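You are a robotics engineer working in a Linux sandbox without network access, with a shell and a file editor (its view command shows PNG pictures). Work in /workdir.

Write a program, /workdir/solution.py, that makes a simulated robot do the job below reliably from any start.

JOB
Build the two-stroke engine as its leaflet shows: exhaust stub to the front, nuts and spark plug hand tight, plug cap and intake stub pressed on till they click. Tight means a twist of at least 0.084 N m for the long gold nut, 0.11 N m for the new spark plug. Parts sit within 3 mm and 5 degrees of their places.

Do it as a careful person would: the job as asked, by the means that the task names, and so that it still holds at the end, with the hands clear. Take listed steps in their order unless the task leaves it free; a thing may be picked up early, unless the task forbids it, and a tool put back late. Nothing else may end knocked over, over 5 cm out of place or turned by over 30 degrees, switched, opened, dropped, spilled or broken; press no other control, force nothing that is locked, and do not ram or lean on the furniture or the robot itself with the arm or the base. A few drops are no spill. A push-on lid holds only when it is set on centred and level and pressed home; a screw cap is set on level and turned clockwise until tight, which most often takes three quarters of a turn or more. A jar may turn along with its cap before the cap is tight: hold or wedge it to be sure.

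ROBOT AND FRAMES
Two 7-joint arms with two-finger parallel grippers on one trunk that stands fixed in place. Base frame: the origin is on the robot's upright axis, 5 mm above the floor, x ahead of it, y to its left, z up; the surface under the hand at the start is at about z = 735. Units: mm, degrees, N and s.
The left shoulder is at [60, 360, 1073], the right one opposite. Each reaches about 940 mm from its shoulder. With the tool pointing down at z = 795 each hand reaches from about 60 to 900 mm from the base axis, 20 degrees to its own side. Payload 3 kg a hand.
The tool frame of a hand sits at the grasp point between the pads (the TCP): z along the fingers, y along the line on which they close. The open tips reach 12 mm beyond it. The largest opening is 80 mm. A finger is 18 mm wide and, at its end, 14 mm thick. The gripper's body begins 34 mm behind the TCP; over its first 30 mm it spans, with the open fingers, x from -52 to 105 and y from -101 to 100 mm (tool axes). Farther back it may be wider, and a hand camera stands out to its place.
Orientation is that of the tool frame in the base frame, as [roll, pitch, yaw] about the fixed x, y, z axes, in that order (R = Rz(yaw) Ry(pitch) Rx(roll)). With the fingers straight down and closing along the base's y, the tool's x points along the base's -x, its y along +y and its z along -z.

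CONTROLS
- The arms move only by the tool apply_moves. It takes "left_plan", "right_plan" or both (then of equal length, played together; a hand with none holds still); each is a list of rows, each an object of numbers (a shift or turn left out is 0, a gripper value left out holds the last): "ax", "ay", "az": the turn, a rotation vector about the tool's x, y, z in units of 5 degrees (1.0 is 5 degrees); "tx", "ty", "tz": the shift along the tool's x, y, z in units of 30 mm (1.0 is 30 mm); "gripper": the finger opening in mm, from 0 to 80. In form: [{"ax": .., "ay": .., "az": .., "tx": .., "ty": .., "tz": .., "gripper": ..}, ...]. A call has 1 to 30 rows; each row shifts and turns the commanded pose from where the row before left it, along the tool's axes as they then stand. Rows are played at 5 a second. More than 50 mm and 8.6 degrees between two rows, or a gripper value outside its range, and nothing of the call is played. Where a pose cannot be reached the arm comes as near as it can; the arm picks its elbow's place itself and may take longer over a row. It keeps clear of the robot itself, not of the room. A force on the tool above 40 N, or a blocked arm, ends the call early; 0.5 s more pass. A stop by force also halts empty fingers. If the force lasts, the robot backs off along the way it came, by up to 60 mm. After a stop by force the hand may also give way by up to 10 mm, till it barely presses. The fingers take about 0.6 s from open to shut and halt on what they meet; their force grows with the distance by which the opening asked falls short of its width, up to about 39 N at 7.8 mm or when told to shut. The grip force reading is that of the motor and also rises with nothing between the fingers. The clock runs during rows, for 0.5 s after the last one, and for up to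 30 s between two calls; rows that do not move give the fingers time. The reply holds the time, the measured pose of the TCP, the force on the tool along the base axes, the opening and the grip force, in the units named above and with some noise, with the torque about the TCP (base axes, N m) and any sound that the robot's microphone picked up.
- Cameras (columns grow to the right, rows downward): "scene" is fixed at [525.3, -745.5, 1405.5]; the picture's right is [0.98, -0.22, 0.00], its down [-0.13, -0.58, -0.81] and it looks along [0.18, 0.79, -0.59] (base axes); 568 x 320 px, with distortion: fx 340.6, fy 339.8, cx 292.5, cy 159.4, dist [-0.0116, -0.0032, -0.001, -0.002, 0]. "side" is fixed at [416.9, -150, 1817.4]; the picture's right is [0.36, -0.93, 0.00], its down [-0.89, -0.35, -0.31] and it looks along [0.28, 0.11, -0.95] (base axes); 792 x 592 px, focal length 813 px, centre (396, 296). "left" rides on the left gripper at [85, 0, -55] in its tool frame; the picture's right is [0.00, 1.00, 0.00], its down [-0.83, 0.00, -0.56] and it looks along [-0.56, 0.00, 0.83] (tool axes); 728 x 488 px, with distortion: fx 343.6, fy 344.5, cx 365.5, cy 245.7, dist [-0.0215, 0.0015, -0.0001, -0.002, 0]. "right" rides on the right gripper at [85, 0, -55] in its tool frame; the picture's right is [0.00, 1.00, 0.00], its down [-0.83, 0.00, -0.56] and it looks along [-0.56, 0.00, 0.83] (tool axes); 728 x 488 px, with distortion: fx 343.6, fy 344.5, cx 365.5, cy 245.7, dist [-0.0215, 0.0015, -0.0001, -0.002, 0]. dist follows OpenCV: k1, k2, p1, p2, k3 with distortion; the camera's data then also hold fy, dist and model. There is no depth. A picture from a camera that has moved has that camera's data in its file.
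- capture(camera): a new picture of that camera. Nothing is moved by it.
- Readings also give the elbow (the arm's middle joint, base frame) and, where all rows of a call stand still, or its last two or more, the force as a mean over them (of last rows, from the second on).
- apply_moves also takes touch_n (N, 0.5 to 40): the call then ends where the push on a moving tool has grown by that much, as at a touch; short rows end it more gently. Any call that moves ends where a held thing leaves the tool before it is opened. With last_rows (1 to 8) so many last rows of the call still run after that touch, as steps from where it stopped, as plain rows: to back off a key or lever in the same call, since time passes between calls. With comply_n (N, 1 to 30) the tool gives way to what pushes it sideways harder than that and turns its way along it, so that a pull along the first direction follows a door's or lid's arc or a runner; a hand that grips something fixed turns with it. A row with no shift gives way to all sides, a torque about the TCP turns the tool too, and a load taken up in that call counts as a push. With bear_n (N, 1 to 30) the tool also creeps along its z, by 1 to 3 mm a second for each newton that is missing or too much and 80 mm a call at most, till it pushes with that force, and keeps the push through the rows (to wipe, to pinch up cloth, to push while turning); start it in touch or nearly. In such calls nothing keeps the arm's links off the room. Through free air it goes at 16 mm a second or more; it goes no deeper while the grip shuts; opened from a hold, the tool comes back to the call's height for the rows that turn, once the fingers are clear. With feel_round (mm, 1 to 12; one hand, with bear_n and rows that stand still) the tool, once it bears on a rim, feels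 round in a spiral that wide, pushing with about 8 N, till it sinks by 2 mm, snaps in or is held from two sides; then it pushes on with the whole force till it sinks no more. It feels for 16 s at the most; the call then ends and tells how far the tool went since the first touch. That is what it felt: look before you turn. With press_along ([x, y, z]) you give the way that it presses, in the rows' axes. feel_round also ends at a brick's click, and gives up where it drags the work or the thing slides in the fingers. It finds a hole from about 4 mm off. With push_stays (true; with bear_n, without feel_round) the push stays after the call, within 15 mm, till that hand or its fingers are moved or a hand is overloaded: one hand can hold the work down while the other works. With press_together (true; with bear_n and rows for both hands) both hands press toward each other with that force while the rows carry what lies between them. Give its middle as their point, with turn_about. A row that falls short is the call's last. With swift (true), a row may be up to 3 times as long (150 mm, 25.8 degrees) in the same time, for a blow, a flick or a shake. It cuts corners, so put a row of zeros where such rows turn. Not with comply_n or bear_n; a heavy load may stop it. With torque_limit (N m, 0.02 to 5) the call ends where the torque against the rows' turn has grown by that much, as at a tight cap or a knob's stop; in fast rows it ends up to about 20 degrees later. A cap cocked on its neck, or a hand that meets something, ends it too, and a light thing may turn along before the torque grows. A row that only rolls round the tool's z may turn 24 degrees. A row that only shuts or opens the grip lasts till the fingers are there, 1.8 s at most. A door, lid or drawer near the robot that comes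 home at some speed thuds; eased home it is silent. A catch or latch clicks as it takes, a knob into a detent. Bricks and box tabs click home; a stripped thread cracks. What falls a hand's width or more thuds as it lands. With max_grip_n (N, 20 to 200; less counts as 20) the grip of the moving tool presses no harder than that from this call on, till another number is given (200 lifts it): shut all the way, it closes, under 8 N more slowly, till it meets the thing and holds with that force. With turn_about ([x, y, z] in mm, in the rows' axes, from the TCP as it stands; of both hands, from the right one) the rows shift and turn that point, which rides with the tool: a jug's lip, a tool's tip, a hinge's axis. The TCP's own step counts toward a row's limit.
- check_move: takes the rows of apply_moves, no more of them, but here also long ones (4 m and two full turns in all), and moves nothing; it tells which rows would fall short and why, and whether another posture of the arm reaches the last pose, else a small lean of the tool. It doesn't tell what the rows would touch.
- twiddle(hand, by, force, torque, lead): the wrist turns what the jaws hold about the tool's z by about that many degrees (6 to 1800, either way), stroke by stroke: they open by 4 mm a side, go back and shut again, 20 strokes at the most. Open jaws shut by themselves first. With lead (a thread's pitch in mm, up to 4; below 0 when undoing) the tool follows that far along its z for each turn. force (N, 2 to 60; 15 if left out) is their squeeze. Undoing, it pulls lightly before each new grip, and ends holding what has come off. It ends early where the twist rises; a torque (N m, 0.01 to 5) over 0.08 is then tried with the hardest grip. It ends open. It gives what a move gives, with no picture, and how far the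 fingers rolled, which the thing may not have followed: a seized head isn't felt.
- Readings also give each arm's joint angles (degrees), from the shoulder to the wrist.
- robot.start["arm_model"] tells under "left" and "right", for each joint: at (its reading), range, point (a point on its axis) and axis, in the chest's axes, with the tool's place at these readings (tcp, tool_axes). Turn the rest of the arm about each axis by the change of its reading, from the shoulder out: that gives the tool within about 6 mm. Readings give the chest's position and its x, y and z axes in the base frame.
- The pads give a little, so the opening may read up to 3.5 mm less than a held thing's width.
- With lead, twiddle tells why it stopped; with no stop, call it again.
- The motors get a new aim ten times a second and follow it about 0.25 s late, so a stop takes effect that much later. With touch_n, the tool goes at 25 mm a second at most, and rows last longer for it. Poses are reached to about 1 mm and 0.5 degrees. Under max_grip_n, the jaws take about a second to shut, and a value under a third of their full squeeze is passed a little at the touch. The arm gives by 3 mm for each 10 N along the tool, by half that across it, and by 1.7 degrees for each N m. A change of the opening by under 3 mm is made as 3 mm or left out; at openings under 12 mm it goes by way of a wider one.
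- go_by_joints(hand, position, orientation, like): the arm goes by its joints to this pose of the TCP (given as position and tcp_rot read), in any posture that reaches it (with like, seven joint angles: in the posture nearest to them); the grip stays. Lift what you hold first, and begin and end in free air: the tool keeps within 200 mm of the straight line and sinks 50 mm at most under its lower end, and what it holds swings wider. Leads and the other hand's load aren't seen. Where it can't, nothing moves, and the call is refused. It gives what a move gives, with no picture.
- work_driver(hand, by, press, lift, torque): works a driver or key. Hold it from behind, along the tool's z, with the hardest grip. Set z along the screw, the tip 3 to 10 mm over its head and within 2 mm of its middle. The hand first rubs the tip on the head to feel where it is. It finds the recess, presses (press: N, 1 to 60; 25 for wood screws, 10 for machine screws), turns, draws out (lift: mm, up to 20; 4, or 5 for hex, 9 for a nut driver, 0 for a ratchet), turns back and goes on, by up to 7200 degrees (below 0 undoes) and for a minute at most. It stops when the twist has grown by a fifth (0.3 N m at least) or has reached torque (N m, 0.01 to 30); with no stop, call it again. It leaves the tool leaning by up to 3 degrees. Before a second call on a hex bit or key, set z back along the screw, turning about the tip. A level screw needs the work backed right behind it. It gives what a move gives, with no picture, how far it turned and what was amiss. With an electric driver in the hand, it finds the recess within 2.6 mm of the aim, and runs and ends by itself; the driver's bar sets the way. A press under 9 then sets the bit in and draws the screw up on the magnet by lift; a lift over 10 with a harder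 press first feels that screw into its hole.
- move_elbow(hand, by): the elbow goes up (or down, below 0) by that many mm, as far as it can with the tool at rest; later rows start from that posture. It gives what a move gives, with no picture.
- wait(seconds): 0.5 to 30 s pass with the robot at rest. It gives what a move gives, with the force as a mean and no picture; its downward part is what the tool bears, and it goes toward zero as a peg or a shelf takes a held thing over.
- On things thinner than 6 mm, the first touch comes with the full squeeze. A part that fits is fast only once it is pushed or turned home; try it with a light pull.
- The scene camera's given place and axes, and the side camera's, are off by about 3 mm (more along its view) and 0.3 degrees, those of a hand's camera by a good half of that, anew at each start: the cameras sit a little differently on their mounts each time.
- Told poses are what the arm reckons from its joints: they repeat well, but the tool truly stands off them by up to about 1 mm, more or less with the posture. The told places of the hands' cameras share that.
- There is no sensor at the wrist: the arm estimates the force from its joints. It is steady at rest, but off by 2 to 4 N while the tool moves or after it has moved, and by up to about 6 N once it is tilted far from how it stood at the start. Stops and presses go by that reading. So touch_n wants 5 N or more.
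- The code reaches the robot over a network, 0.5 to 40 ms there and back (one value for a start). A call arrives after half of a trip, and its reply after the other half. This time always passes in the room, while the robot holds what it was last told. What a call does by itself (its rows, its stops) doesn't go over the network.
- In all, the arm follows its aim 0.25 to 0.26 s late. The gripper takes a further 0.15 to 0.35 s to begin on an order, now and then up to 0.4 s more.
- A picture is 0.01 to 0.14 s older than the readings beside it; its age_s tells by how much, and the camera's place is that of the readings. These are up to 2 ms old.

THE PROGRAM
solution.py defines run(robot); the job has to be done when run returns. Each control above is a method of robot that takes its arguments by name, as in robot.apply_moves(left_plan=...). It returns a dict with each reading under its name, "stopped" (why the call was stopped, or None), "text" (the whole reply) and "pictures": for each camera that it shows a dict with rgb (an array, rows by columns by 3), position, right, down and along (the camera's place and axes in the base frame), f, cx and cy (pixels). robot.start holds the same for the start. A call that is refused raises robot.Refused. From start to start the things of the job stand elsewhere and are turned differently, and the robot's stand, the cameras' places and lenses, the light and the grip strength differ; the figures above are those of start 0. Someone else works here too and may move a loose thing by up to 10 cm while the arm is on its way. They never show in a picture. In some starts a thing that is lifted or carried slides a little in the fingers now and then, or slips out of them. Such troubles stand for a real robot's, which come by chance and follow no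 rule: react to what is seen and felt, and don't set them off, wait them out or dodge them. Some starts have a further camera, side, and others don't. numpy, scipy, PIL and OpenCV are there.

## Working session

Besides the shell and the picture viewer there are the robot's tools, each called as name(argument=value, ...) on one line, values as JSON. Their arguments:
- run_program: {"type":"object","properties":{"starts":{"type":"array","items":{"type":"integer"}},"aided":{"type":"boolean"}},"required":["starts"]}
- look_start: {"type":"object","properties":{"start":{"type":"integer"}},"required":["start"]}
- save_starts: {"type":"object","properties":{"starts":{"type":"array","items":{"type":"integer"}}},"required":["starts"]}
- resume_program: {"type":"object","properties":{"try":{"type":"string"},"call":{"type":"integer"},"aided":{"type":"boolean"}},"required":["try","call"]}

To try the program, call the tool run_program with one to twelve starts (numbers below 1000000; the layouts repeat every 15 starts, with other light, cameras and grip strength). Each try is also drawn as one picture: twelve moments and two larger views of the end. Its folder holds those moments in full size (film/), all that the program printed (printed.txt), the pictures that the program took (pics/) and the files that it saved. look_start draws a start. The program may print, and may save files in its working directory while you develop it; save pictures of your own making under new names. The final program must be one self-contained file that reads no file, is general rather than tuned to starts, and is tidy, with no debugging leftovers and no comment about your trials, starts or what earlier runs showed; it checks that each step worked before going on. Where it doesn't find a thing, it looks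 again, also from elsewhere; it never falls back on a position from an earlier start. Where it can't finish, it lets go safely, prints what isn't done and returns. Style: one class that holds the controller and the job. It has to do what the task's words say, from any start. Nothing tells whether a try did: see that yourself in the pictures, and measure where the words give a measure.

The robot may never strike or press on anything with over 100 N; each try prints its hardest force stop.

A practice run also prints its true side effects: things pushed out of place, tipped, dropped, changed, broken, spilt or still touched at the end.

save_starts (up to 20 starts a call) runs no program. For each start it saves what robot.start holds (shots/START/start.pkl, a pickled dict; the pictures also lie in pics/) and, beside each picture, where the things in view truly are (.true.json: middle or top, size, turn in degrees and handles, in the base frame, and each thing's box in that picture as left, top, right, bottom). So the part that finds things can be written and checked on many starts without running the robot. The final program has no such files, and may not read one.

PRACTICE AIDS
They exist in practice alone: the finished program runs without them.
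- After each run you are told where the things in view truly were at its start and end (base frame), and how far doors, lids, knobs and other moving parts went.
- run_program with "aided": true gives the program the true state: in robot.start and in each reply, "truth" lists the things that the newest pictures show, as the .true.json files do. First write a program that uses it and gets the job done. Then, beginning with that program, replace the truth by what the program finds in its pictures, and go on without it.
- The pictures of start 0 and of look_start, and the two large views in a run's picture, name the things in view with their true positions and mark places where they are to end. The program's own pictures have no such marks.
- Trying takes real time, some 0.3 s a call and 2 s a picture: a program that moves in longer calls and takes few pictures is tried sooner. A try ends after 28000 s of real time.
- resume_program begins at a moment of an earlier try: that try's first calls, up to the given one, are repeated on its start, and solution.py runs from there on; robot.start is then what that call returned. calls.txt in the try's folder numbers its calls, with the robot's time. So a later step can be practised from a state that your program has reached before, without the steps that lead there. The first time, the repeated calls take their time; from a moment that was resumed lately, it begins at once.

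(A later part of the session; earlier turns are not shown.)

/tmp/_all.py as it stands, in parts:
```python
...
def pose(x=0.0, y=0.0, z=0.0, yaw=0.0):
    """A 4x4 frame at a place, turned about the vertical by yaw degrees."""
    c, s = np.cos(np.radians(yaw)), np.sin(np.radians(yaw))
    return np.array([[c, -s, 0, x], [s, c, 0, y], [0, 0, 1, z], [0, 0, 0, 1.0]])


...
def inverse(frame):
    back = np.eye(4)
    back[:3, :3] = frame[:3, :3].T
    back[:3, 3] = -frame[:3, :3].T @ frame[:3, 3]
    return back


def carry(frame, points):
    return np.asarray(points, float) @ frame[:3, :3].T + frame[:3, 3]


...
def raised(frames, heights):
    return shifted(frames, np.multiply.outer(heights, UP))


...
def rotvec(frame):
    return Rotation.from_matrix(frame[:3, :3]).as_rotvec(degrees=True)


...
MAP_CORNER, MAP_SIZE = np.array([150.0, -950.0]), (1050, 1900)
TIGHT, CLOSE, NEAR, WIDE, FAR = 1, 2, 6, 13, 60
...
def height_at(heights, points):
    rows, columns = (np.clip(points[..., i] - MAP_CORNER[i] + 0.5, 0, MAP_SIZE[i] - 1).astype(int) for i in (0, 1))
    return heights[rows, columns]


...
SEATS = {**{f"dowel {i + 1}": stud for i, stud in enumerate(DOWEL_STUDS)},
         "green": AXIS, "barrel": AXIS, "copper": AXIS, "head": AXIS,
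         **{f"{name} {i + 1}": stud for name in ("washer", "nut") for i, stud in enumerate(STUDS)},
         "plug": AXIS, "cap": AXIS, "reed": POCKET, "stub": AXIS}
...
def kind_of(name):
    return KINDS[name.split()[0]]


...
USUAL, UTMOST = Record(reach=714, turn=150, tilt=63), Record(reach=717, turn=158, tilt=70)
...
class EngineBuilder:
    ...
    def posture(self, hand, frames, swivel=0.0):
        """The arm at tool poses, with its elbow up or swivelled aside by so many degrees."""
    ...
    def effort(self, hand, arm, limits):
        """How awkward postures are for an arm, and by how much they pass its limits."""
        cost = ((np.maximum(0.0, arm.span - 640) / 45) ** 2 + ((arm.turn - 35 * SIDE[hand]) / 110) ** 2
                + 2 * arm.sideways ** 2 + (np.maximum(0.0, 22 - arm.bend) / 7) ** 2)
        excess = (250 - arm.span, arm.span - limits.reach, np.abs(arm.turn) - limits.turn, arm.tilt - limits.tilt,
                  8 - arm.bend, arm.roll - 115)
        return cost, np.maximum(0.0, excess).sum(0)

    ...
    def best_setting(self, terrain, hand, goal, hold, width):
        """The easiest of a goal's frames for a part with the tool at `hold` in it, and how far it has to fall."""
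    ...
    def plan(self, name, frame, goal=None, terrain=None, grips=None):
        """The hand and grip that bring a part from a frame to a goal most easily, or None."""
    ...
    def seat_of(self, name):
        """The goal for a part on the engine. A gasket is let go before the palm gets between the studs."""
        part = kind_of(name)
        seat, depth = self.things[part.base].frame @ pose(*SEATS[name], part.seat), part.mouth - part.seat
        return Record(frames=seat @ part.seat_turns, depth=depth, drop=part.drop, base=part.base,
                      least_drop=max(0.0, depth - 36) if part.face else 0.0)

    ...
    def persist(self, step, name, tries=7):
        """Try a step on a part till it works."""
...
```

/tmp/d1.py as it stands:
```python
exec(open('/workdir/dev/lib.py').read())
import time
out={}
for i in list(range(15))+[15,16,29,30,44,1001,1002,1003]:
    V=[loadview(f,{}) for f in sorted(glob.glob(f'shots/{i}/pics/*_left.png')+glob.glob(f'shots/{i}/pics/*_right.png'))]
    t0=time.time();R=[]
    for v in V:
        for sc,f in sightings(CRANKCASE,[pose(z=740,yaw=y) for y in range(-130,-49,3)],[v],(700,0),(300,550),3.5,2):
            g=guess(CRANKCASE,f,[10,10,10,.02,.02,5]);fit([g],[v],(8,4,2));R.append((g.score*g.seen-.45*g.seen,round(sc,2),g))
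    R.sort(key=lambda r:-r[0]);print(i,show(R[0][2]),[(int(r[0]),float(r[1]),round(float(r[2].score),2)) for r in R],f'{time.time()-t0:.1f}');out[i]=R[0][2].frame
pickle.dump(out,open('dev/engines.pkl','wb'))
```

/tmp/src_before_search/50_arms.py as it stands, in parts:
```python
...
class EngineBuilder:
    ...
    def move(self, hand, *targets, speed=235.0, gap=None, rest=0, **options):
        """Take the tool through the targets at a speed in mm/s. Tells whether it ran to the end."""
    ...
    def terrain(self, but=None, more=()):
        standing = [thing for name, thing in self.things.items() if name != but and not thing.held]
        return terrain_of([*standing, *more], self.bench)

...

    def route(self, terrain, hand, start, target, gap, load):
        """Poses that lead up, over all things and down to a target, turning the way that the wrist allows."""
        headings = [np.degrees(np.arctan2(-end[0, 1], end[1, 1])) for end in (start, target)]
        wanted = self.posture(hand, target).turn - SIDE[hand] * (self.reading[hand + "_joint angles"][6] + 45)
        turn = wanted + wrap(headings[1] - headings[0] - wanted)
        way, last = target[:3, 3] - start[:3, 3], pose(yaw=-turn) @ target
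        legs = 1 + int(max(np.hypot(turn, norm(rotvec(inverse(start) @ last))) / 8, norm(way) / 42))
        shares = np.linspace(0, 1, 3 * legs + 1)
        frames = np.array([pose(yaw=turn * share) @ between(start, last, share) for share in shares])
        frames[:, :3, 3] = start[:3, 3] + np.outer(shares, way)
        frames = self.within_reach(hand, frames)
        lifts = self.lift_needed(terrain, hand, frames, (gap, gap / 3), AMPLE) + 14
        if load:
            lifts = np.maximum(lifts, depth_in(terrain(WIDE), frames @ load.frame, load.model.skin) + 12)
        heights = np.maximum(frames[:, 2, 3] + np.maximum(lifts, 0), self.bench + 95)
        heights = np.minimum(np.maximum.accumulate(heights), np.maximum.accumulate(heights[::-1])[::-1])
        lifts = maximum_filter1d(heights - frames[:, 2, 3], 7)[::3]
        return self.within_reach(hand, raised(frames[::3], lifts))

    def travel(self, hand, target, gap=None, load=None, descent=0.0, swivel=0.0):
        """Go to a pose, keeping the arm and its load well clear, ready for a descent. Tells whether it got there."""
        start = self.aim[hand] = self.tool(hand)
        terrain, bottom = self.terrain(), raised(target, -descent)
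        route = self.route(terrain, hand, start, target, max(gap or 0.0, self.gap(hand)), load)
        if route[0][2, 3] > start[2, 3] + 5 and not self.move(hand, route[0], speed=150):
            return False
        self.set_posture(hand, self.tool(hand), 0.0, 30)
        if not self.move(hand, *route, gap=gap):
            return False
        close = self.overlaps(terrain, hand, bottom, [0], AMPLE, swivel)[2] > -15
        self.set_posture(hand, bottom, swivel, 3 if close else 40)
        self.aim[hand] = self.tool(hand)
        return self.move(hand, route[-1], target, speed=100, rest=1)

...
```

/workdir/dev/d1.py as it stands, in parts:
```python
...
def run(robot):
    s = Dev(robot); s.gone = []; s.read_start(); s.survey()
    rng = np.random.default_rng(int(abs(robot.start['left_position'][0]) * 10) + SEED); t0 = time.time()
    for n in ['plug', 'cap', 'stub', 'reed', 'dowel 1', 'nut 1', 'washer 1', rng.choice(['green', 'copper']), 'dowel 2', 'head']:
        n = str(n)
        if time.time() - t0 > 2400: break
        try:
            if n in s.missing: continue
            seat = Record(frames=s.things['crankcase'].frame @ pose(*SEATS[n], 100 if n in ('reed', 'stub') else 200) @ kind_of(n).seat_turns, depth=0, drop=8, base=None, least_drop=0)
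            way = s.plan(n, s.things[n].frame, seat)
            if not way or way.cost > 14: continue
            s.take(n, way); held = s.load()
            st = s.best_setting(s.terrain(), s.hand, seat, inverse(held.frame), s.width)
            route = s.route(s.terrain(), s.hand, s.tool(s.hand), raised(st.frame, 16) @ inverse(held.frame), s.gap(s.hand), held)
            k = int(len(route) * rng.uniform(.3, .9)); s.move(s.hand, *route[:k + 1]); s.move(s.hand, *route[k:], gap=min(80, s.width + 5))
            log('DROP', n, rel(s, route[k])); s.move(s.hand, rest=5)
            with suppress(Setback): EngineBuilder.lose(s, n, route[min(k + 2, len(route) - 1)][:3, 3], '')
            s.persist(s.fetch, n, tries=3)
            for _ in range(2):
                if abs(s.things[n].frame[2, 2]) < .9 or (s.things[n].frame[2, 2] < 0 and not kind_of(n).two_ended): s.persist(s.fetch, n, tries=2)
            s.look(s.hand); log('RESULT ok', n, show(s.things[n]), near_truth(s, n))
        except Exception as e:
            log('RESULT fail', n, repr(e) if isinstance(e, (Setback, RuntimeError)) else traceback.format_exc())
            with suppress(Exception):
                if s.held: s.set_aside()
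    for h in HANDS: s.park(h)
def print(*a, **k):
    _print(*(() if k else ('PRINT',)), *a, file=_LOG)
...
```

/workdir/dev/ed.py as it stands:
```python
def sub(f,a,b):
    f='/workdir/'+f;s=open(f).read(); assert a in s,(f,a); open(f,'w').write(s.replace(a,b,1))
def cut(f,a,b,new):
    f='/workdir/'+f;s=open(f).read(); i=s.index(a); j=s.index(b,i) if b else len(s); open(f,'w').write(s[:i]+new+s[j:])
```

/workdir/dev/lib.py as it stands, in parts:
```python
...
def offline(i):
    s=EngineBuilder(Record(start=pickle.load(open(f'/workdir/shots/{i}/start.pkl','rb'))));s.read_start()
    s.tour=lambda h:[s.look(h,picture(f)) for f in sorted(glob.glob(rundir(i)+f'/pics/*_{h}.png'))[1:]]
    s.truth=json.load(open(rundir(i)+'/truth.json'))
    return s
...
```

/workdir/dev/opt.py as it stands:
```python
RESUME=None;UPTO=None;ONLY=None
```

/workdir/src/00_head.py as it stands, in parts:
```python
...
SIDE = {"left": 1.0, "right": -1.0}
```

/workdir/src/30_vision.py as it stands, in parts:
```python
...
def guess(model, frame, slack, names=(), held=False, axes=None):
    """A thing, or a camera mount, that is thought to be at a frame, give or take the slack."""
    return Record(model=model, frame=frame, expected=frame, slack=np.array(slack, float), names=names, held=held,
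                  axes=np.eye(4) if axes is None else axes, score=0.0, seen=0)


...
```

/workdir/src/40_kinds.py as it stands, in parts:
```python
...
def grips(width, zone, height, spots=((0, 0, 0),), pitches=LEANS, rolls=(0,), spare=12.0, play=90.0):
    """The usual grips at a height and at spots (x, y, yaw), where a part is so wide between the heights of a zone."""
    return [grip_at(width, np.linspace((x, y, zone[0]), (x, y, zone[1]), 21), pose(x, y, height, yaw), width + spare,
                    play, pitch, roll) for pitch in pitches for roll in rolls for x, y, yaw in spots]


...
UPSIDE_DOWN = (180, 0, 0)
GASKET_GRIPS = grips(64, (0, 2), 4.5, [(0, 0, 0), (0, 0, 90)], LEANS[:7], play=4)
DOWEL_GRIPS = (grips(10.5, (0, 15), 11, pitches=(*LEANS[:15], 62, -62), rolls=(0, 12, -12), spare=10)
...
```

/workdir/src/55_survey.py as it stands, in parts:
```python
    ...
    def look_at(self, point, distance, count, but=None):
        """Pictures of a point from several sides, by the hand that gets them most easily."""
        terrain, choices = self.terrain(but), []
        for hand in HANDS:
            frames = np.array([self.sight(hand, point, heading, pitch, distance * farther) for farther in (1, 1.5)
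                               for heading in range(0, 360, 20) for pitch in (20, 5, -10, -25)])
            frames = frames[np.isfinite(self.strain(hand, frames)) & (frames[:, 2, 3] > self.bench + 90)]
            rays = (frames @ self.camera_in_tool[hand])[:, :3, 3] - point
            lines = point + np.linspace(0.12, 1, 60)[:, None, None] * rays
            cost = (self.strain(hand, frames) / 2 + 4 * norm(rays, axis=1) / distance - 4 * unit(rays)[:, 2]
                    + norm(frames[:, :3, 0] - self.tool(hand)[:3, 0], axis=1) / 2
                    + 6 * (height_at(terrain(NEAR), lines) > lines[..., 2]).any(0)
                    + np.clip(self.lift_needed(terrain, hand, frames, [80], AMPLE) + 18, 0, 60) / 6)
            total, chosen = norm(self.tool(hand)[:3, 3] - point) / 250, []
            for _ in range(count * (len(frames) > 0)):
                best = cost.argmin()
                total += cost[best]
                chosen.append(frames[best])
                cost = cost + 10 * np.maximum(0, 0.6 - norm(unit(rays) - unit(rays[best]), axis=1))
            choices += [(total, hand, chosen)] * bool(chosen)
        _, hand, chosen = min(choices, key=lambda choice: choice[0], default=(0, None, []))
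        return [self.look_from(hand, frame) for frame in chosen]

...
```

```bash
cd /workdir && export OMP_NUM_THREADS=1; cat > /tmp/e.py <<'EOF'
exec(open('/workdir/dev/ed.py').read())
sub('src/50_arms.py','''    def route(self, terrain''','''    def track(self, terrain, start, target):
        """The corners of a way that carries a load over other things as little as can be, and climbs in the open."""
        in_front = list(product(range(-240, 281, 40), (-130, -170, -210), [0]))
        corners, exposure = np.vstack([start, carry(self.things["crankcase"].frame, in_front)]), 0.0
        for end, margin in product((start, target), (WIDE, FAR)):
            under = height_at(terrain(margin), np.linspace(end, corners, 40)) - self.bench
            exposure += norm((corners - end)[:, :2], axis=1) * np.sqrt(under + 2).mean(0)
        corner = corners[exposure.argmin(), :2]
        return np.array([start, (*corner, start[2]), (*corner, target[2]), target])

    def route(self, terrain''')
sub('src/50_arms.py','''        way, last = target[:3, 3] - start[:3, 3], pose(yaw=-turn) @ target
        legs = 1 + int(max(np.hypot(turn, norm(rotvec(inverse(start) @ last))) / 8, norm(way) / 42))
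''','''        ends, last = (start[:3, 3], target[:3, 3]), pose(yaw=-turn) @ target
        corners = self.track(terrain, *ends) if load else np.array(ends)
        along = np.r_[0, np.cumsum(norm(np.diff(corners, axis=0), axis=1))]
        legs = 1 + int(max(np.hypot(turn, norm(rotvec(inverse(start) @ last))) / 8, along[-1] / 42))
''')
sub('src/50_arms.py','''start[:3, 3] + np.outer(shares, way)''','''np.transpose([np.interp(shares * along[-1], along, column) for column in corners.T])''')
sub('src/50_arms.py','''self.move(hand, *route, gap=gap):''','''self.move(hand, *route, gap=gap, speed=120 if load else 235):''')
sub('src/40_kinds.py','grips(64, (0, 2), 4.5,','grips(64, (0.5, 2.5), 4.5,')
EOF
python3 /tmp/e.py; cat dev/p2.py; cat dev/ck.py; sed -n '/^def odd_pixels/,/^def merit_of/p' src/30_vision.py
```

```text
exec(open('/workdir/dev/lib.py').read())
def desc(s,w):
    f=w.like@w.tool;a=s.posture(w.hand,f,w.swivel);T=s.terrain(s.cur)
    m=[max([m for m in range(14) if s.overlaps(T,w.hand,f,[w.grip.opening],(1,m,m),w.swivel)[k]<0.01],default=-1) for k in (1,2)]
    d=inverse(w.grip.frame)@w.grip.taking
    return f'{w.hand[0].upper()} c{w.cost:.0f} tilt{180-tilt_of(f):.0f} m{m} turn{a.turn:.0f} swivel{w.swivel:.0f} q5={a.roll:.0f} bend{a.bend:.0f} span{a.span:.0f} w{w.grip.width} open{w.grip.opening:.0f} roll{np.degrees(f[2,1]):.0f} bite{bite_of(carry(inverse(w.tool),w.grip.zone)):.1f}'
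class F(EngineBuilder):
    def take(s,n,w):
        s.cur=n;s.w=w
        if w.cost>6: s.out+=f'\n    {n} {desc(s,w)} {time.time()-s.t0:.0f}s'
    def put(s,g):
        b=s.best_setting(s.terrain(s.cur),s.w.hand,g,s.w.grip.frame,s.w.grip.width)
        s.things[s.cur].frame=b.frame
        if not g.base: s.out+=f' {s.cur}->bench tilt {tilt_of(b.frame):.0f}'
        return True
    def confirm(s,n): return 0
    def work_in(s,n): pass
    def screw_down(s,n):
        s.things[n].frame=raised(s.things[n].frame,-6)
        if not s.plan(n,s.things[n].frame,grips=kind_of(n).grips[:1]): s.out+=f' [{n} NO SCREW]'
    def persist(s,step,n,tries=1):
        try: step(n)
        except Setback as e: s.out+=f'\n    [{n} {e}]';s.things[n].frame=s.seat_of(n).frames[0]
for i in map(int,sys.argv[1:]):
    s=offline(i);s.__class__=F;s.things,s.mounts,s.bench=pickle.load(open(f'/workdir/dev/world{i}.pkl','rb'));s.t0=time.time();s.out=f'{i}:'
    if 'dowel 2' not in s.things: s.register('dowel 2',guess(DOWEL,pose(568,37,s.bench+5.3,113)@twist(turn=(90,0,0))@pose(z=-7.5),[1]*6))
    s.clear_the_engine()
    for n in SEATS: s.install(n)
    print(s.out,f'| {time.time()-s.t0:.0f}s',flush=True)
exec(open('/workdir/dev/lib.py').read())
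sys.path.insert(0,"/workdir/dev")
from pm import picmap
def restored(run,start,ck):
    s=offline(int(start)%15);s.__dict__.update({k:v for k,v in pickle.load(open(f'/workdir/runs/{run}_start{start}/ck{ck}.pkl','rb')).items() if k not in('shoulder','models')})
    P=picmap(run,start)[0]
    def view(n,gap=80):
        h=P[n].split('_')[-1][:-4];s.reading=dict(s.reading);s.reading[h+'_finger_gap']=gap
        return s.look(h,picture(P[n]))
    s.view=view
    for n,t in s.things.items():
        t.model=kind_of(n).model if n in SEATS else {'crankcase':CRANKCASE,'board':BOARD,'rack':RACK}.get(n,t.model)
    return s
def odd_pixels(view, name):
    """How much each pixel stands out from the open surface that it lies on; NaN where other known things show."""
    surfaces = np.zeros(view.rgb.shape[:2], np.uint8)
    blocks = [(carry(frame, points), FLOORS.index(other) if i == 0 and other in FLOORS else None)
              for other, model, frame in view.blockers if other != name for i, points in enumerate(model.skins)]
    for points, floor in sorted(blocks, key=lambda block: block[0][:, 2].max()):
        for value, some in [(255, points)] + [(floor, points[points[:, 2] > points[:, 2].max() - 1])] * bool(floor):
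            cv2.fillConvexPoly(surfaces, cv2.convexHull(np.round(project(view, some)).astype(np.int32)), value)
    surfaces[cv2.morphologyEx(surfaces, cv2.MORPH_GRADIENT, np.ones((5, 5))) > 0] = 255
    colours, odd = np.log(view.smooth + 12), np.full(surfaces.shape, np.nan)
    for surface in (surfaces == value for value in np.unique(surfaces[surfaces < 255])):
        usual = overall = np.median(colours[surface], 0)
        for size in (121, 61, 61):
            change = colours - usual
            change = np.abs(change.mean(2)) / 0.45 + np.ptp(change, axis=2) / 0.2
            weights = surface / (1 + change ** 2)
            usual = ((cv2.blur(colours * weights[..., None], (size, size)) + 1e-4 * overall)
                     / (cv2.blur(weights, (size, size)) + 1e-4)[..., None])
        odd[surface] = np.clip(change[surface] - 0.5, 0, 1)
    return odd


def oddness_in(views, name):
    """A function that tells for points, from 0 to 1, how much the named part or something unknown shows at them."""
    maps = [np.pad(odd_pixels(view, name), 1, constant_values=np.nan) for view in views]

    def oddness(points):
        pixels = [np.clip(project(view, points) + 1.5, 0, np.array(odd.shape[::-1]) - 1).astype(int)
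                  for view, odd in zip(views, maps)]
        values = np.array([odd[at[..., 1], at[..., 0]] for odd, at in zip(maps, pixels)])
        return (np.nansum(values, 0) + 0.06) / (np.isfinite(values).sum(0) + 0.4)

    return oddness


def guess(model, frame, slack, names=(), held=False, axes=None):
    """A thing, or a camera mount, that is thought to be at a frame, give or take the slack."""
    return Record(model=model, frame=frame, expected=frame, slack=np.array(slack, float), names=names, held=held,
                  axes=np.eye(4) if axes is None else axes, score=0.0, seen=0)


def resting(model, frame, slack, names=()):
    """A guess whose slack runs along the room's axes, about the thing's middle."""
    return guess(model, frame, slack, names, axes=inverse(frame) @ twist(carry(frame, model.middle)))


def merit_of(thing):
```

```bash
cd /workdir && export OMP_NUM_THREADS=1; cat > dev/t9.py <<'EOF'
exec(open('/workdir/dev/lib.py').read())
ims=[]
for i in map(int,sys.argv[1:]):
    s=offline(i);s.things,s.mounts,s.bench=pickle.load(open(f'/workdir/dev/world{i}.pkl','rb'))
    H=s.terrain()(0)-s.bench;im=cv2.cvtColor(np.uint8(np.sqrt(np.clip(H,0,250))*16),cv2.COLOR_GRAY2BGR)
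    for n in SEATS:
        if n not in s.things: continue
        seat=s.seat_of(n);w=s.plan(n,s.things[n].frame,seat)
        if w:
            b=s.best_setting(s.terrain(n),w.hand,seat,w.grip.frame,w.grip.width);st=raised(w.like@w.tool,32);tg=raised(b.frame,seat.depth+16)@w.grip.frame
            s.reading=dict(s.reading);s.reading[w.hand+'_joint angles']=[0]*6+[SIDE[w.hand]*s.posture(w.hand,st).turn-45]
            load=guess(kind_of(n).model,inverse(w.grip.frame),np.ones(6))
            r=s.route(s.terrain(n),w.hand,st,tg,w.grip.width,load)
            ex=s.effort(w.hand,s.posture(w.hand,r),UTMOST)[1].max()
            if ex>0: print(i,n,'excess',ex)
            cv2.polylines(im,[np.int32(r[:,1::-1,3]-MAP_CORNER[::-1])],False,(0,255,255) if w.hand=='left' else (0,120,255),2)
        s.things[n].frame=seat.frames[0]
    ims.append(cv2.resize(im[200:850,400:1500][::-1,::-1],None,fx=.45,fy=.45,interpolation=cv2.INTER_AREA))
cv2.imwrite('/workdir/view/t9.png',np.vstack([np.hstack(ims[i:i+2]) for i in range(0,len(ims),2)]))
EOF
time python3 dev/t9.py 0 2 5 10
```

```text
5 dowel 1 excess 1.443572728021536e-08
5 reed excess 0.002574821514144787
10 dowel 1 excess 0.0006685616839376962
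real	0m16.925s
user	0m16.114s
sys	0m0.797s
```

View /workdir/view/t9.png

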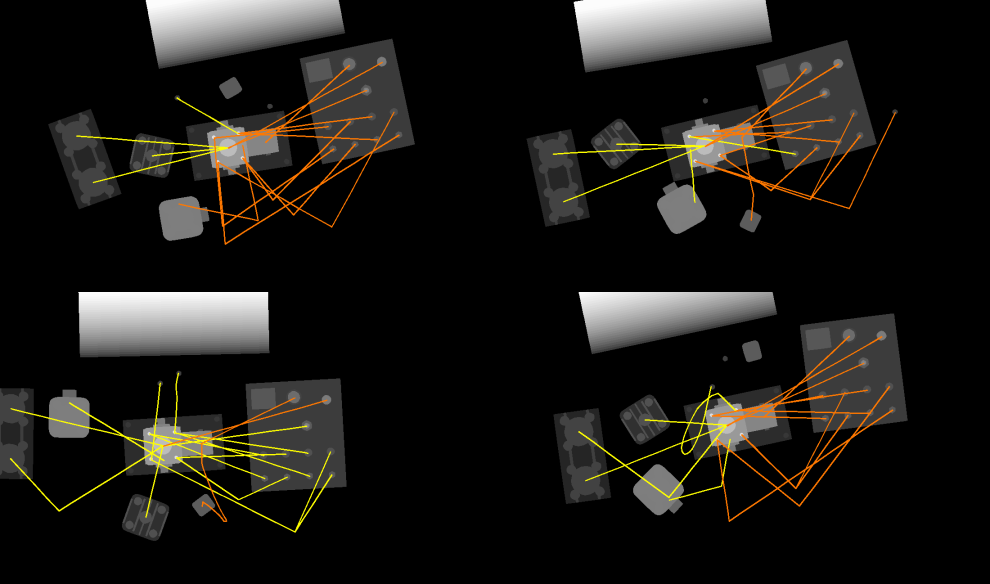

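```bash
cd /workdir && export OMP_NUM_THREADS=1; cat > /tmp/e.py <<'EOF'
exec(open('/workdir/dev/ed.py').read())
cut('src/50_arms.py','''        for end, margin in product((start, target), (WIDE, FAR)):''','''        corner = corners[exposure''','''        for end, (margin, weight) in product((start, target), ((WIDE, 10), (FAR, 1))):
            under = 1 + weight * np.sqrt(np.abs(height_at(terrain(margin), np.linspace(end, corners, 40)) - self.bench))
            exposure += norm((corners - end)[:, :2], axis=1) * under.mean(0) + abs(target - start)[2] / 2 * under[-1]
''')
EOF
python3 /tmp/e.py; python3 dev/t9.py 0 2 5 10
```

```text
5 dowel 1 excess 1.443572728021536e-08
5 cap excess 0.4780692065497787
5 reed excess 0.0014972096521432832
10 dowel 1 excess 0.0006685616839376962
10 cap excess 39.05926196780346
```

View /workdir/view/t9.png

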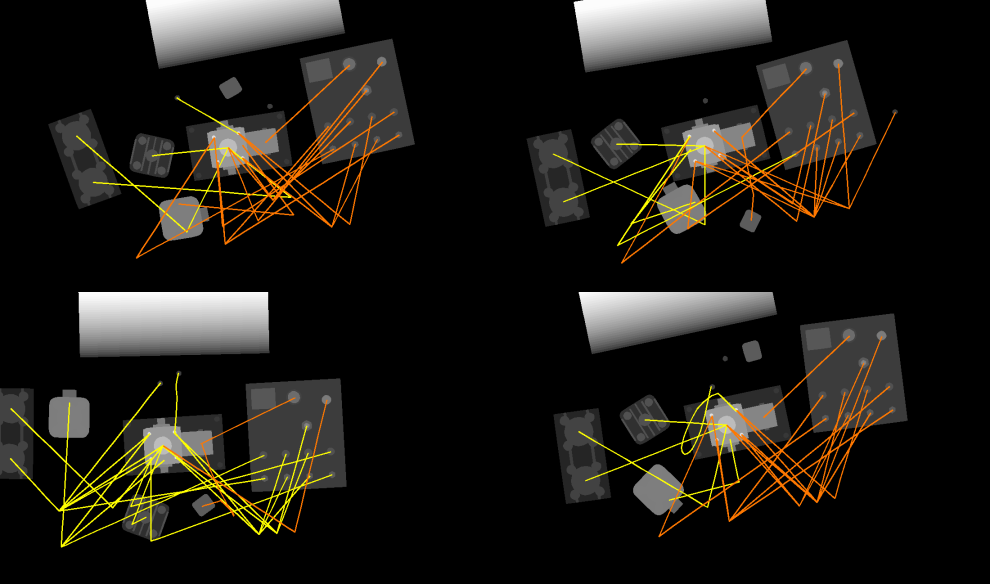

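```bash
cd /workdir && export OMP_NUM_THREADS=1; sed -i 's/under = 1 + weight \* np.sqrt/under = 3 + weight * np.sqrt/' src/50_arms.py; sed -i "s/if ex>0: print(i,n,'excess',ex)/if ex>1: a=s.posture(w.hand,r);print(i,n,w.hand,'excess',ex,[(k,int(getattr(a,k).min()),int(getattr(a,k).max())) for k in ('span','turn','tilt','bend','roll')])/" dev/t9.py; python3 dev/t9.py 0 1 2 3 4 5 6 7 8 9 10 11 12 13 14 14
```

```text
1 dowel 1 right excess 2.8564535801449855 [('span', 331, 651), ('turn', -47, -20), ('tilt', 11, 11), ('bend', 5, 42), ('roll', 0, 17)]
1 cap right excess 3.652233308494724 [('span', 333, 675), ('turn', -50, -21), ('tilt', 11, 12), ('bend', 4, 48), ('roll', 0, 15)]
3 copper left excess 21.129161249223756 [('span', 332, 683), ('turn', -137, 10), ('tilt', 34, 35), ('bend', 2, 28), ('roll', 0, 136)]
8 washer 4 left excess 2.2088950324274474 [('span', 254, 661), ('turn', 32, 69), ('tilt', 11, 12), ('bend', 5, 41), ('roll', 0, 8)]
10 cap right excess 39.05926196780346 [('span', 348, 682), ('turn', -38, 104), ('tilt', 23, 24), ('bend', 2, 36), ('roll', 3, 149)]
13 copper left excess 40.53412424933163 [('span', 357, 697), ('turn', -107, 79), ('tilt', 23, 24), ('bend', 1, 36), ('roll', 0, 150)]
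14 washer 1 left excess 17.87817823774509 [('span', 232, 625), ('turn', 12, 41), ('tilt', 0, 0), ('bend', 37, 50), ('roll', 0, 0)]
14 washer 1 left excess 17.87817823774509 [('span', 232, 625), ('turn', 12, 41), ('tilt', 0, 0), ('bend', 37, 50), ('roll', 0, 0)]
```

```bash
cd /workdir && export OMP_NUM_THREADS=1; cat > /tmp/e.py <<'EOF'
exec(open('/workdir/dev/ed.py').read())
cut('src/50_arms.py','''        in_front = list(''','''        for end, (margin''','''        in_front = carry(self.things["crankcase"].frame, list(product(range(-240, 281, 40), (-130, -170, -210), [0])))
        corners, exposure = np.vstack([start, in_front[in_front[:, 0] > 430]]), 0.0
''')
sub('src/55_survey.py','''+ 6 * (height_at(terrain(NEAR), lines) > lines[..., 2]).any(0)''','''+ 6 * in_the_open * (height_at(terrain(NEAR), lines) > lines[..., 2]).any(0)''')
sub('src/55_survey.py','''        terrain, choices = self.terrain(but), []
''','''        terrain, choices = self.terrain(but), []
        in_the_open = height_at(terrain(0), point) < point[2] + 40
''')
EOF
python3 /tmp/e.py; grep -n "RESULT fail" runs/029_start*/log.txt | grep -v "not found" | cut -c1-120 | sed 's/runs.029_//; s/log.txt//; s/RESULT fail//'; grep -n "above 40\|force on the tool\b.*exceed\|stopped" runs/029_start2/log.txt | grep -v TOUCH | cut -c1-260 | head
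```

```text
start1/:37: reed Setback('it was no longer at its place')
start1/:53: dowel 1 Setback('no hand can get at it')
start13/:69: reed Setback('no hand can get at it')
start13/:141: washer 1 Setback('no hand can get at it')
start14/:62: washer 1 Setback('the hand could not get at it')
start14/:87: head Setback('the hand could not get at it')
start2/:61: reed Setback('it slipped out of the fingers')
start3/:48: dowel 1 Setback('no hand can get at it')
start3/:76: washer 1 Setback('no hand can get at it')
start5/:29: cap Setback('no hand can get at it')
start5/:92: green Setback('no hand can get at it')
start6/:120: head Setback('the hand could not get at it')
start9/:80: dowel 1 Setback('the hand could not get at it')
start9/:141: dowel 2 Setback('it was no longer at its place')
28:  #159 apply_moves right {} p[561.4, -91.1, 787.5] F[-2.0, 0.1, -1.2] gap 35.6/0.0 stopped in row 4 (right hand): the held thing left the tool; the commanded pose is now the measured one
59:  #237 apply_moves left {} p[506.7, -18.8, 810.0] F[-0.1, -0.1, -0.7] gap 0.0/33.8 stopped in row 5 (left hand): the held thing left the tool; the commanded pose is now the measured one
74:  #280 apply_moves left {} p[664.5, 313.9, 854.7] F[0.0, -0.1, 0.5] gap 38.9/0.1 stopped in row 4 (left hand): the held thing left the tool; the commanded pose is now the measured one
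94:  #348 apply_moves right {} p[545.4, -44.1, 780.4] F[-1.5, 0.1, 3.9] gap 9.2/43.6 stopped in row 2 (right hand): the force on the tool passed its limit at 48 N (the readings are from after the stop); the commanded pose is now the measured one
95:  #350 apply_moves right {} p[547.0, -41.7, 779.3] F[-3.4, 0.3, 5.8] gap 9.2/42.9 stopped in row 2 (right hand): the force on the tool passed its limit at 46 N (the readings are from after the stop); the commanded pose is now the measured one
96:  #352 apply_moves right {} p[547.9, -43.0, 775.2] F[-1.1, -1.6, -0.9] gap 9.2/43.0 stopped in row 2 (right hand): the force on the tool passed its limit at 47 N (the readings are from after the stop); the commanded pose is now the measured one
```

```bash
cd /workdir && sed -n '33,61p;86,100p' runs/029_start2/log.txt | cut -c1-190 | sed 's/; the commanded pose.*//; s/apply_moves//'
```

```text
  #172 joints right [ 38. -15.  -0. 160. -13.  28.  49.] [-1.  0.  1. -0.  0.  0.  0.]
 spot #174 cap [577.11 -59.73 751.57] yaw -108.80 tilt 90.00 score 0.85 n 348
FALLEN cap from [ 519.4 -120.2  777.3] true [] found [569.17 -81.05 751.57] [577.11 -59.73 751.57] yaw -108.80 tilt 90.00 score 0.85 n 348
PLAN cap right c15 det2 tilt 0 grip 90 w45.5 yaw -20 turn 86 span 505 open 56 21s
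 at [576.73 -59.59 751.61] yaw 70.85 tilt 90.00 score 0.75 n 275 turn err 0.5
  #183  right {'max_grip_n': 200} p[568.7, -80.9, 756.7] F[-1.8, -0.4, 1.1] gap 45.5/43.0 
 hold #186 [ -0.26 -22.55  -4.67] r[-70.57 -66.59 -66.3 ] 0.87/62 LOOSE 45.5
 hold #190 [ -0.24 -22.52  -4.66] r[-70.53 -66.62 -66.26] 0.90/62 firm 45.5
 hold #193 [ -0.21 -22.52  -4.65] r[-70.49 -66.65 -66.21] 0.68/62 firm 45.5
 line_up ('[ 180.  -185.    10.1] r[ 91.81 -51.34  91.81]', 'drop 0.0')
  #194  right {'touch_n': 6} p[521.4, -150.2, 756.7] F[-0.9, -0.9, 0.1] gap 45.5/43.0 stopped in row 4 (right hand): TOUCH
 lower True 2.0 [ 0.43  0.08 -0.03] r[0.25 0.25 0.24]
PLAN cap left c16 det1 tilt 55 grip 35 w20.6 yaw 45 turn 0 span 666 open 33 20s
 at [ 537.39 -134.24  751.57] yaw -135.48 tilt 90.00 score 0.82 n 271 turn err 3.4
  #209  left {'max_grip_n': 200} p[513.0, -158.1, 761.7] F[-0.2, -0.7, -0.5] gap 19.5/43.0 
 hold #212 [-11.4    0.02 -33.89] r[ 0.05 35.05 -0.02] 0.76/59 firm 19.5
  #215 joints left [ 50.  46.  -3.  92.  61.  28. -94.] [-1. -0.  1.  0. -1. -0.  1.]
 hold #217 [-11.42  -0.01 -33.91] r[ 0.05 35.06 -0.02] 0.73/59 firm 19.5
 hold #220 [-11.43   0.01 -33.92] r[ 0.06 35.06 -0.02] 0.64/59 firm 19.5
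 line_up ('[ 260. -185.    0.] r[  0.    -0.   -13.43]', 'drop 0.0')
  #221  left {'touch_n': 6} p[556.6, -201.7, 777.0] F[-1.0, 1.4, 0.7] gap 19.5/43.2 stopped in row 4 (left hand): TOUCH
 lower True 2.0 [-0.41  0.77  1.19] r[ 0.3   0.06 -0.13]
RESULT ok cap [ 555.96 -212.21  741.47] yaw -90.00 tilt 0.00 score 0.00 n 0 []
  #228 joints left [ 40.  25.   0. 120.   0.  35.  14.] [-1.  0.  1. -0. -0.  0.  0.]
 at [507.82 -18.52 741.7 ] yaw -27.95 tilt 0.01 score 0.97 n 504 
  #235  left {'max_grip_n': 200} p[506.7, -18.9, 777.8] F[-0.7, 0.7, 1.3] gap 35.0/42.8 
  #237  left {} p[506.7, -18.8, 810.0] F[-0.1, -0.1, -0.7] gap 0.0/33.8 stopped in row 5 (left hand): the held thing left the tool
 LOSE #237 reed [506.7 -18.8 810. ] [([560.0, -71.0, 760.0], -41.0, 72)]
RESULT fail reed Setback('it slipped out of the fingers')
CHECKPOINT search dowel 2 call 316 clock 554.8
 spot #331 dowel 2 [ 713.66 -191.97  755.69] yaw 0.00 tilt 0.00 score 0.90 n 205
FALLEN dowel 2 from [ 695.96 -118.6   881.24] true [([714.0, -192.0, 763.0], 7.0, 0)] found [ 713.66 -191.97  763.19] [ 713.66 -191.97  755.69] yaw 0.00 tilt 0.00 score 0.90 n 205
PLAN dowel 2 right c7 det1 tilt 0 grip 0 w10.5 yaw 165 turn -74 span 594 open 20 0s
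 at [ 713.95 -192.37  755.47] yaw -15.00 tilt 0.01 score 0.80 n 312 
  #339  right {'max_grip_n': 200} p[714.1, -191.7, 771.3] F[-0.5, -0.2, 0.4] gap 9.2/43.5 
 hold #342 [  0.07   0.21 -15.91] r[-0.   0.1  0. ] 0.82/49 firm 9.2
 hold #346 [  0.08   0.17 -15.91] r[ 0.    0.11 -0.  ] 0.77/49 firm 9.2
  #348  right {} p[545.4, -44.1, 780.4] F[-1.5, 0.1, 3.9] gap 9.2/43.6 stopped in row 2 (right hand): the force on the tool passed its limit at 48 N (the readings are from after t
  #350  right {} p[547.0, -41.7, 779.3] F[-3.4, 0.3, 5.8] gap 9.2/42.9 stopped in row 2 (right hand): the force on the tool passed its limit at 46 N (the readings are from after t
  #352  right {} p[547.9, -43.0, 775.2] F[-1.1, -1.6, -0.9] gap 9.2/43.0 stopped in row 2 (right hand): the force on the tool passed its limit at 47 N (the readings are from after
 hold #356 [  0.08   0.18 -15.9 ] r[ 0.    0.12 -0.  ] 0.67/49 firm 9.2
 line_up ('[ 100. -160.    0.] r[  0.    -0.   106.57]', 'drop 0.0')
  #357  right {'touch_n': 6} p[542.5, -50.1, 759.1] F[-2.1, -1.1, 0.1] gap 9.2/43.6 stopped in row 4 (right hand): TOUCH
 lower True 2.0 [0.68 0.17 1.77] r[-3.29 -2.79  0.11]
```

```bash
cd /workdir && export OMP_NUM_THREADS=1; cat > /tmp/e.py <<'EOF'
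exec(open('/workdir/dev/ed.py').read())
cut('dev/d1.py',"    for n in ['plug'","        n = str(n)","    for n in ['washer 1', 'nut 1', 'plug', rng.choice(['green', 'copper']), 'stub', 'dowel 1', 'washer 3', 'nut 3', 'reed', 'cap', rng.choice(['barrel', 'head'])]:\n")
sub('dev/d1.py','> 2400','> 4200')
sub('dev/d1.py',"pose(*SEATS[n], 100","pose(*SEATS['reed' if n == 'stub' else n], 100")
sub('dev/d1.py',"rng.uniform(.3, .9)); s.move(s.hand, *route[:k + 1]); s.move(s.hand, *route[k:], gap","rng.uniform(.1, .85)); s.move(s.hand, *route[:k + 1]); s.move(s.hand, *route[k:k + 3], speed=120, gap")
sub('dev/d1.py',"route[min(k + 2,","route[min(k + 1,")
sub('dev/d1.py',"s.persist(s.fetch, n, tries=3)","s.persist(s.fetch, n, tries=4)")
EOF
python3 /tmp/e.py; dev/mk.sh dev/devmix.py dev/opt.py dev/j1.py dev/d1.py
```

```text
1946 solution.py
```

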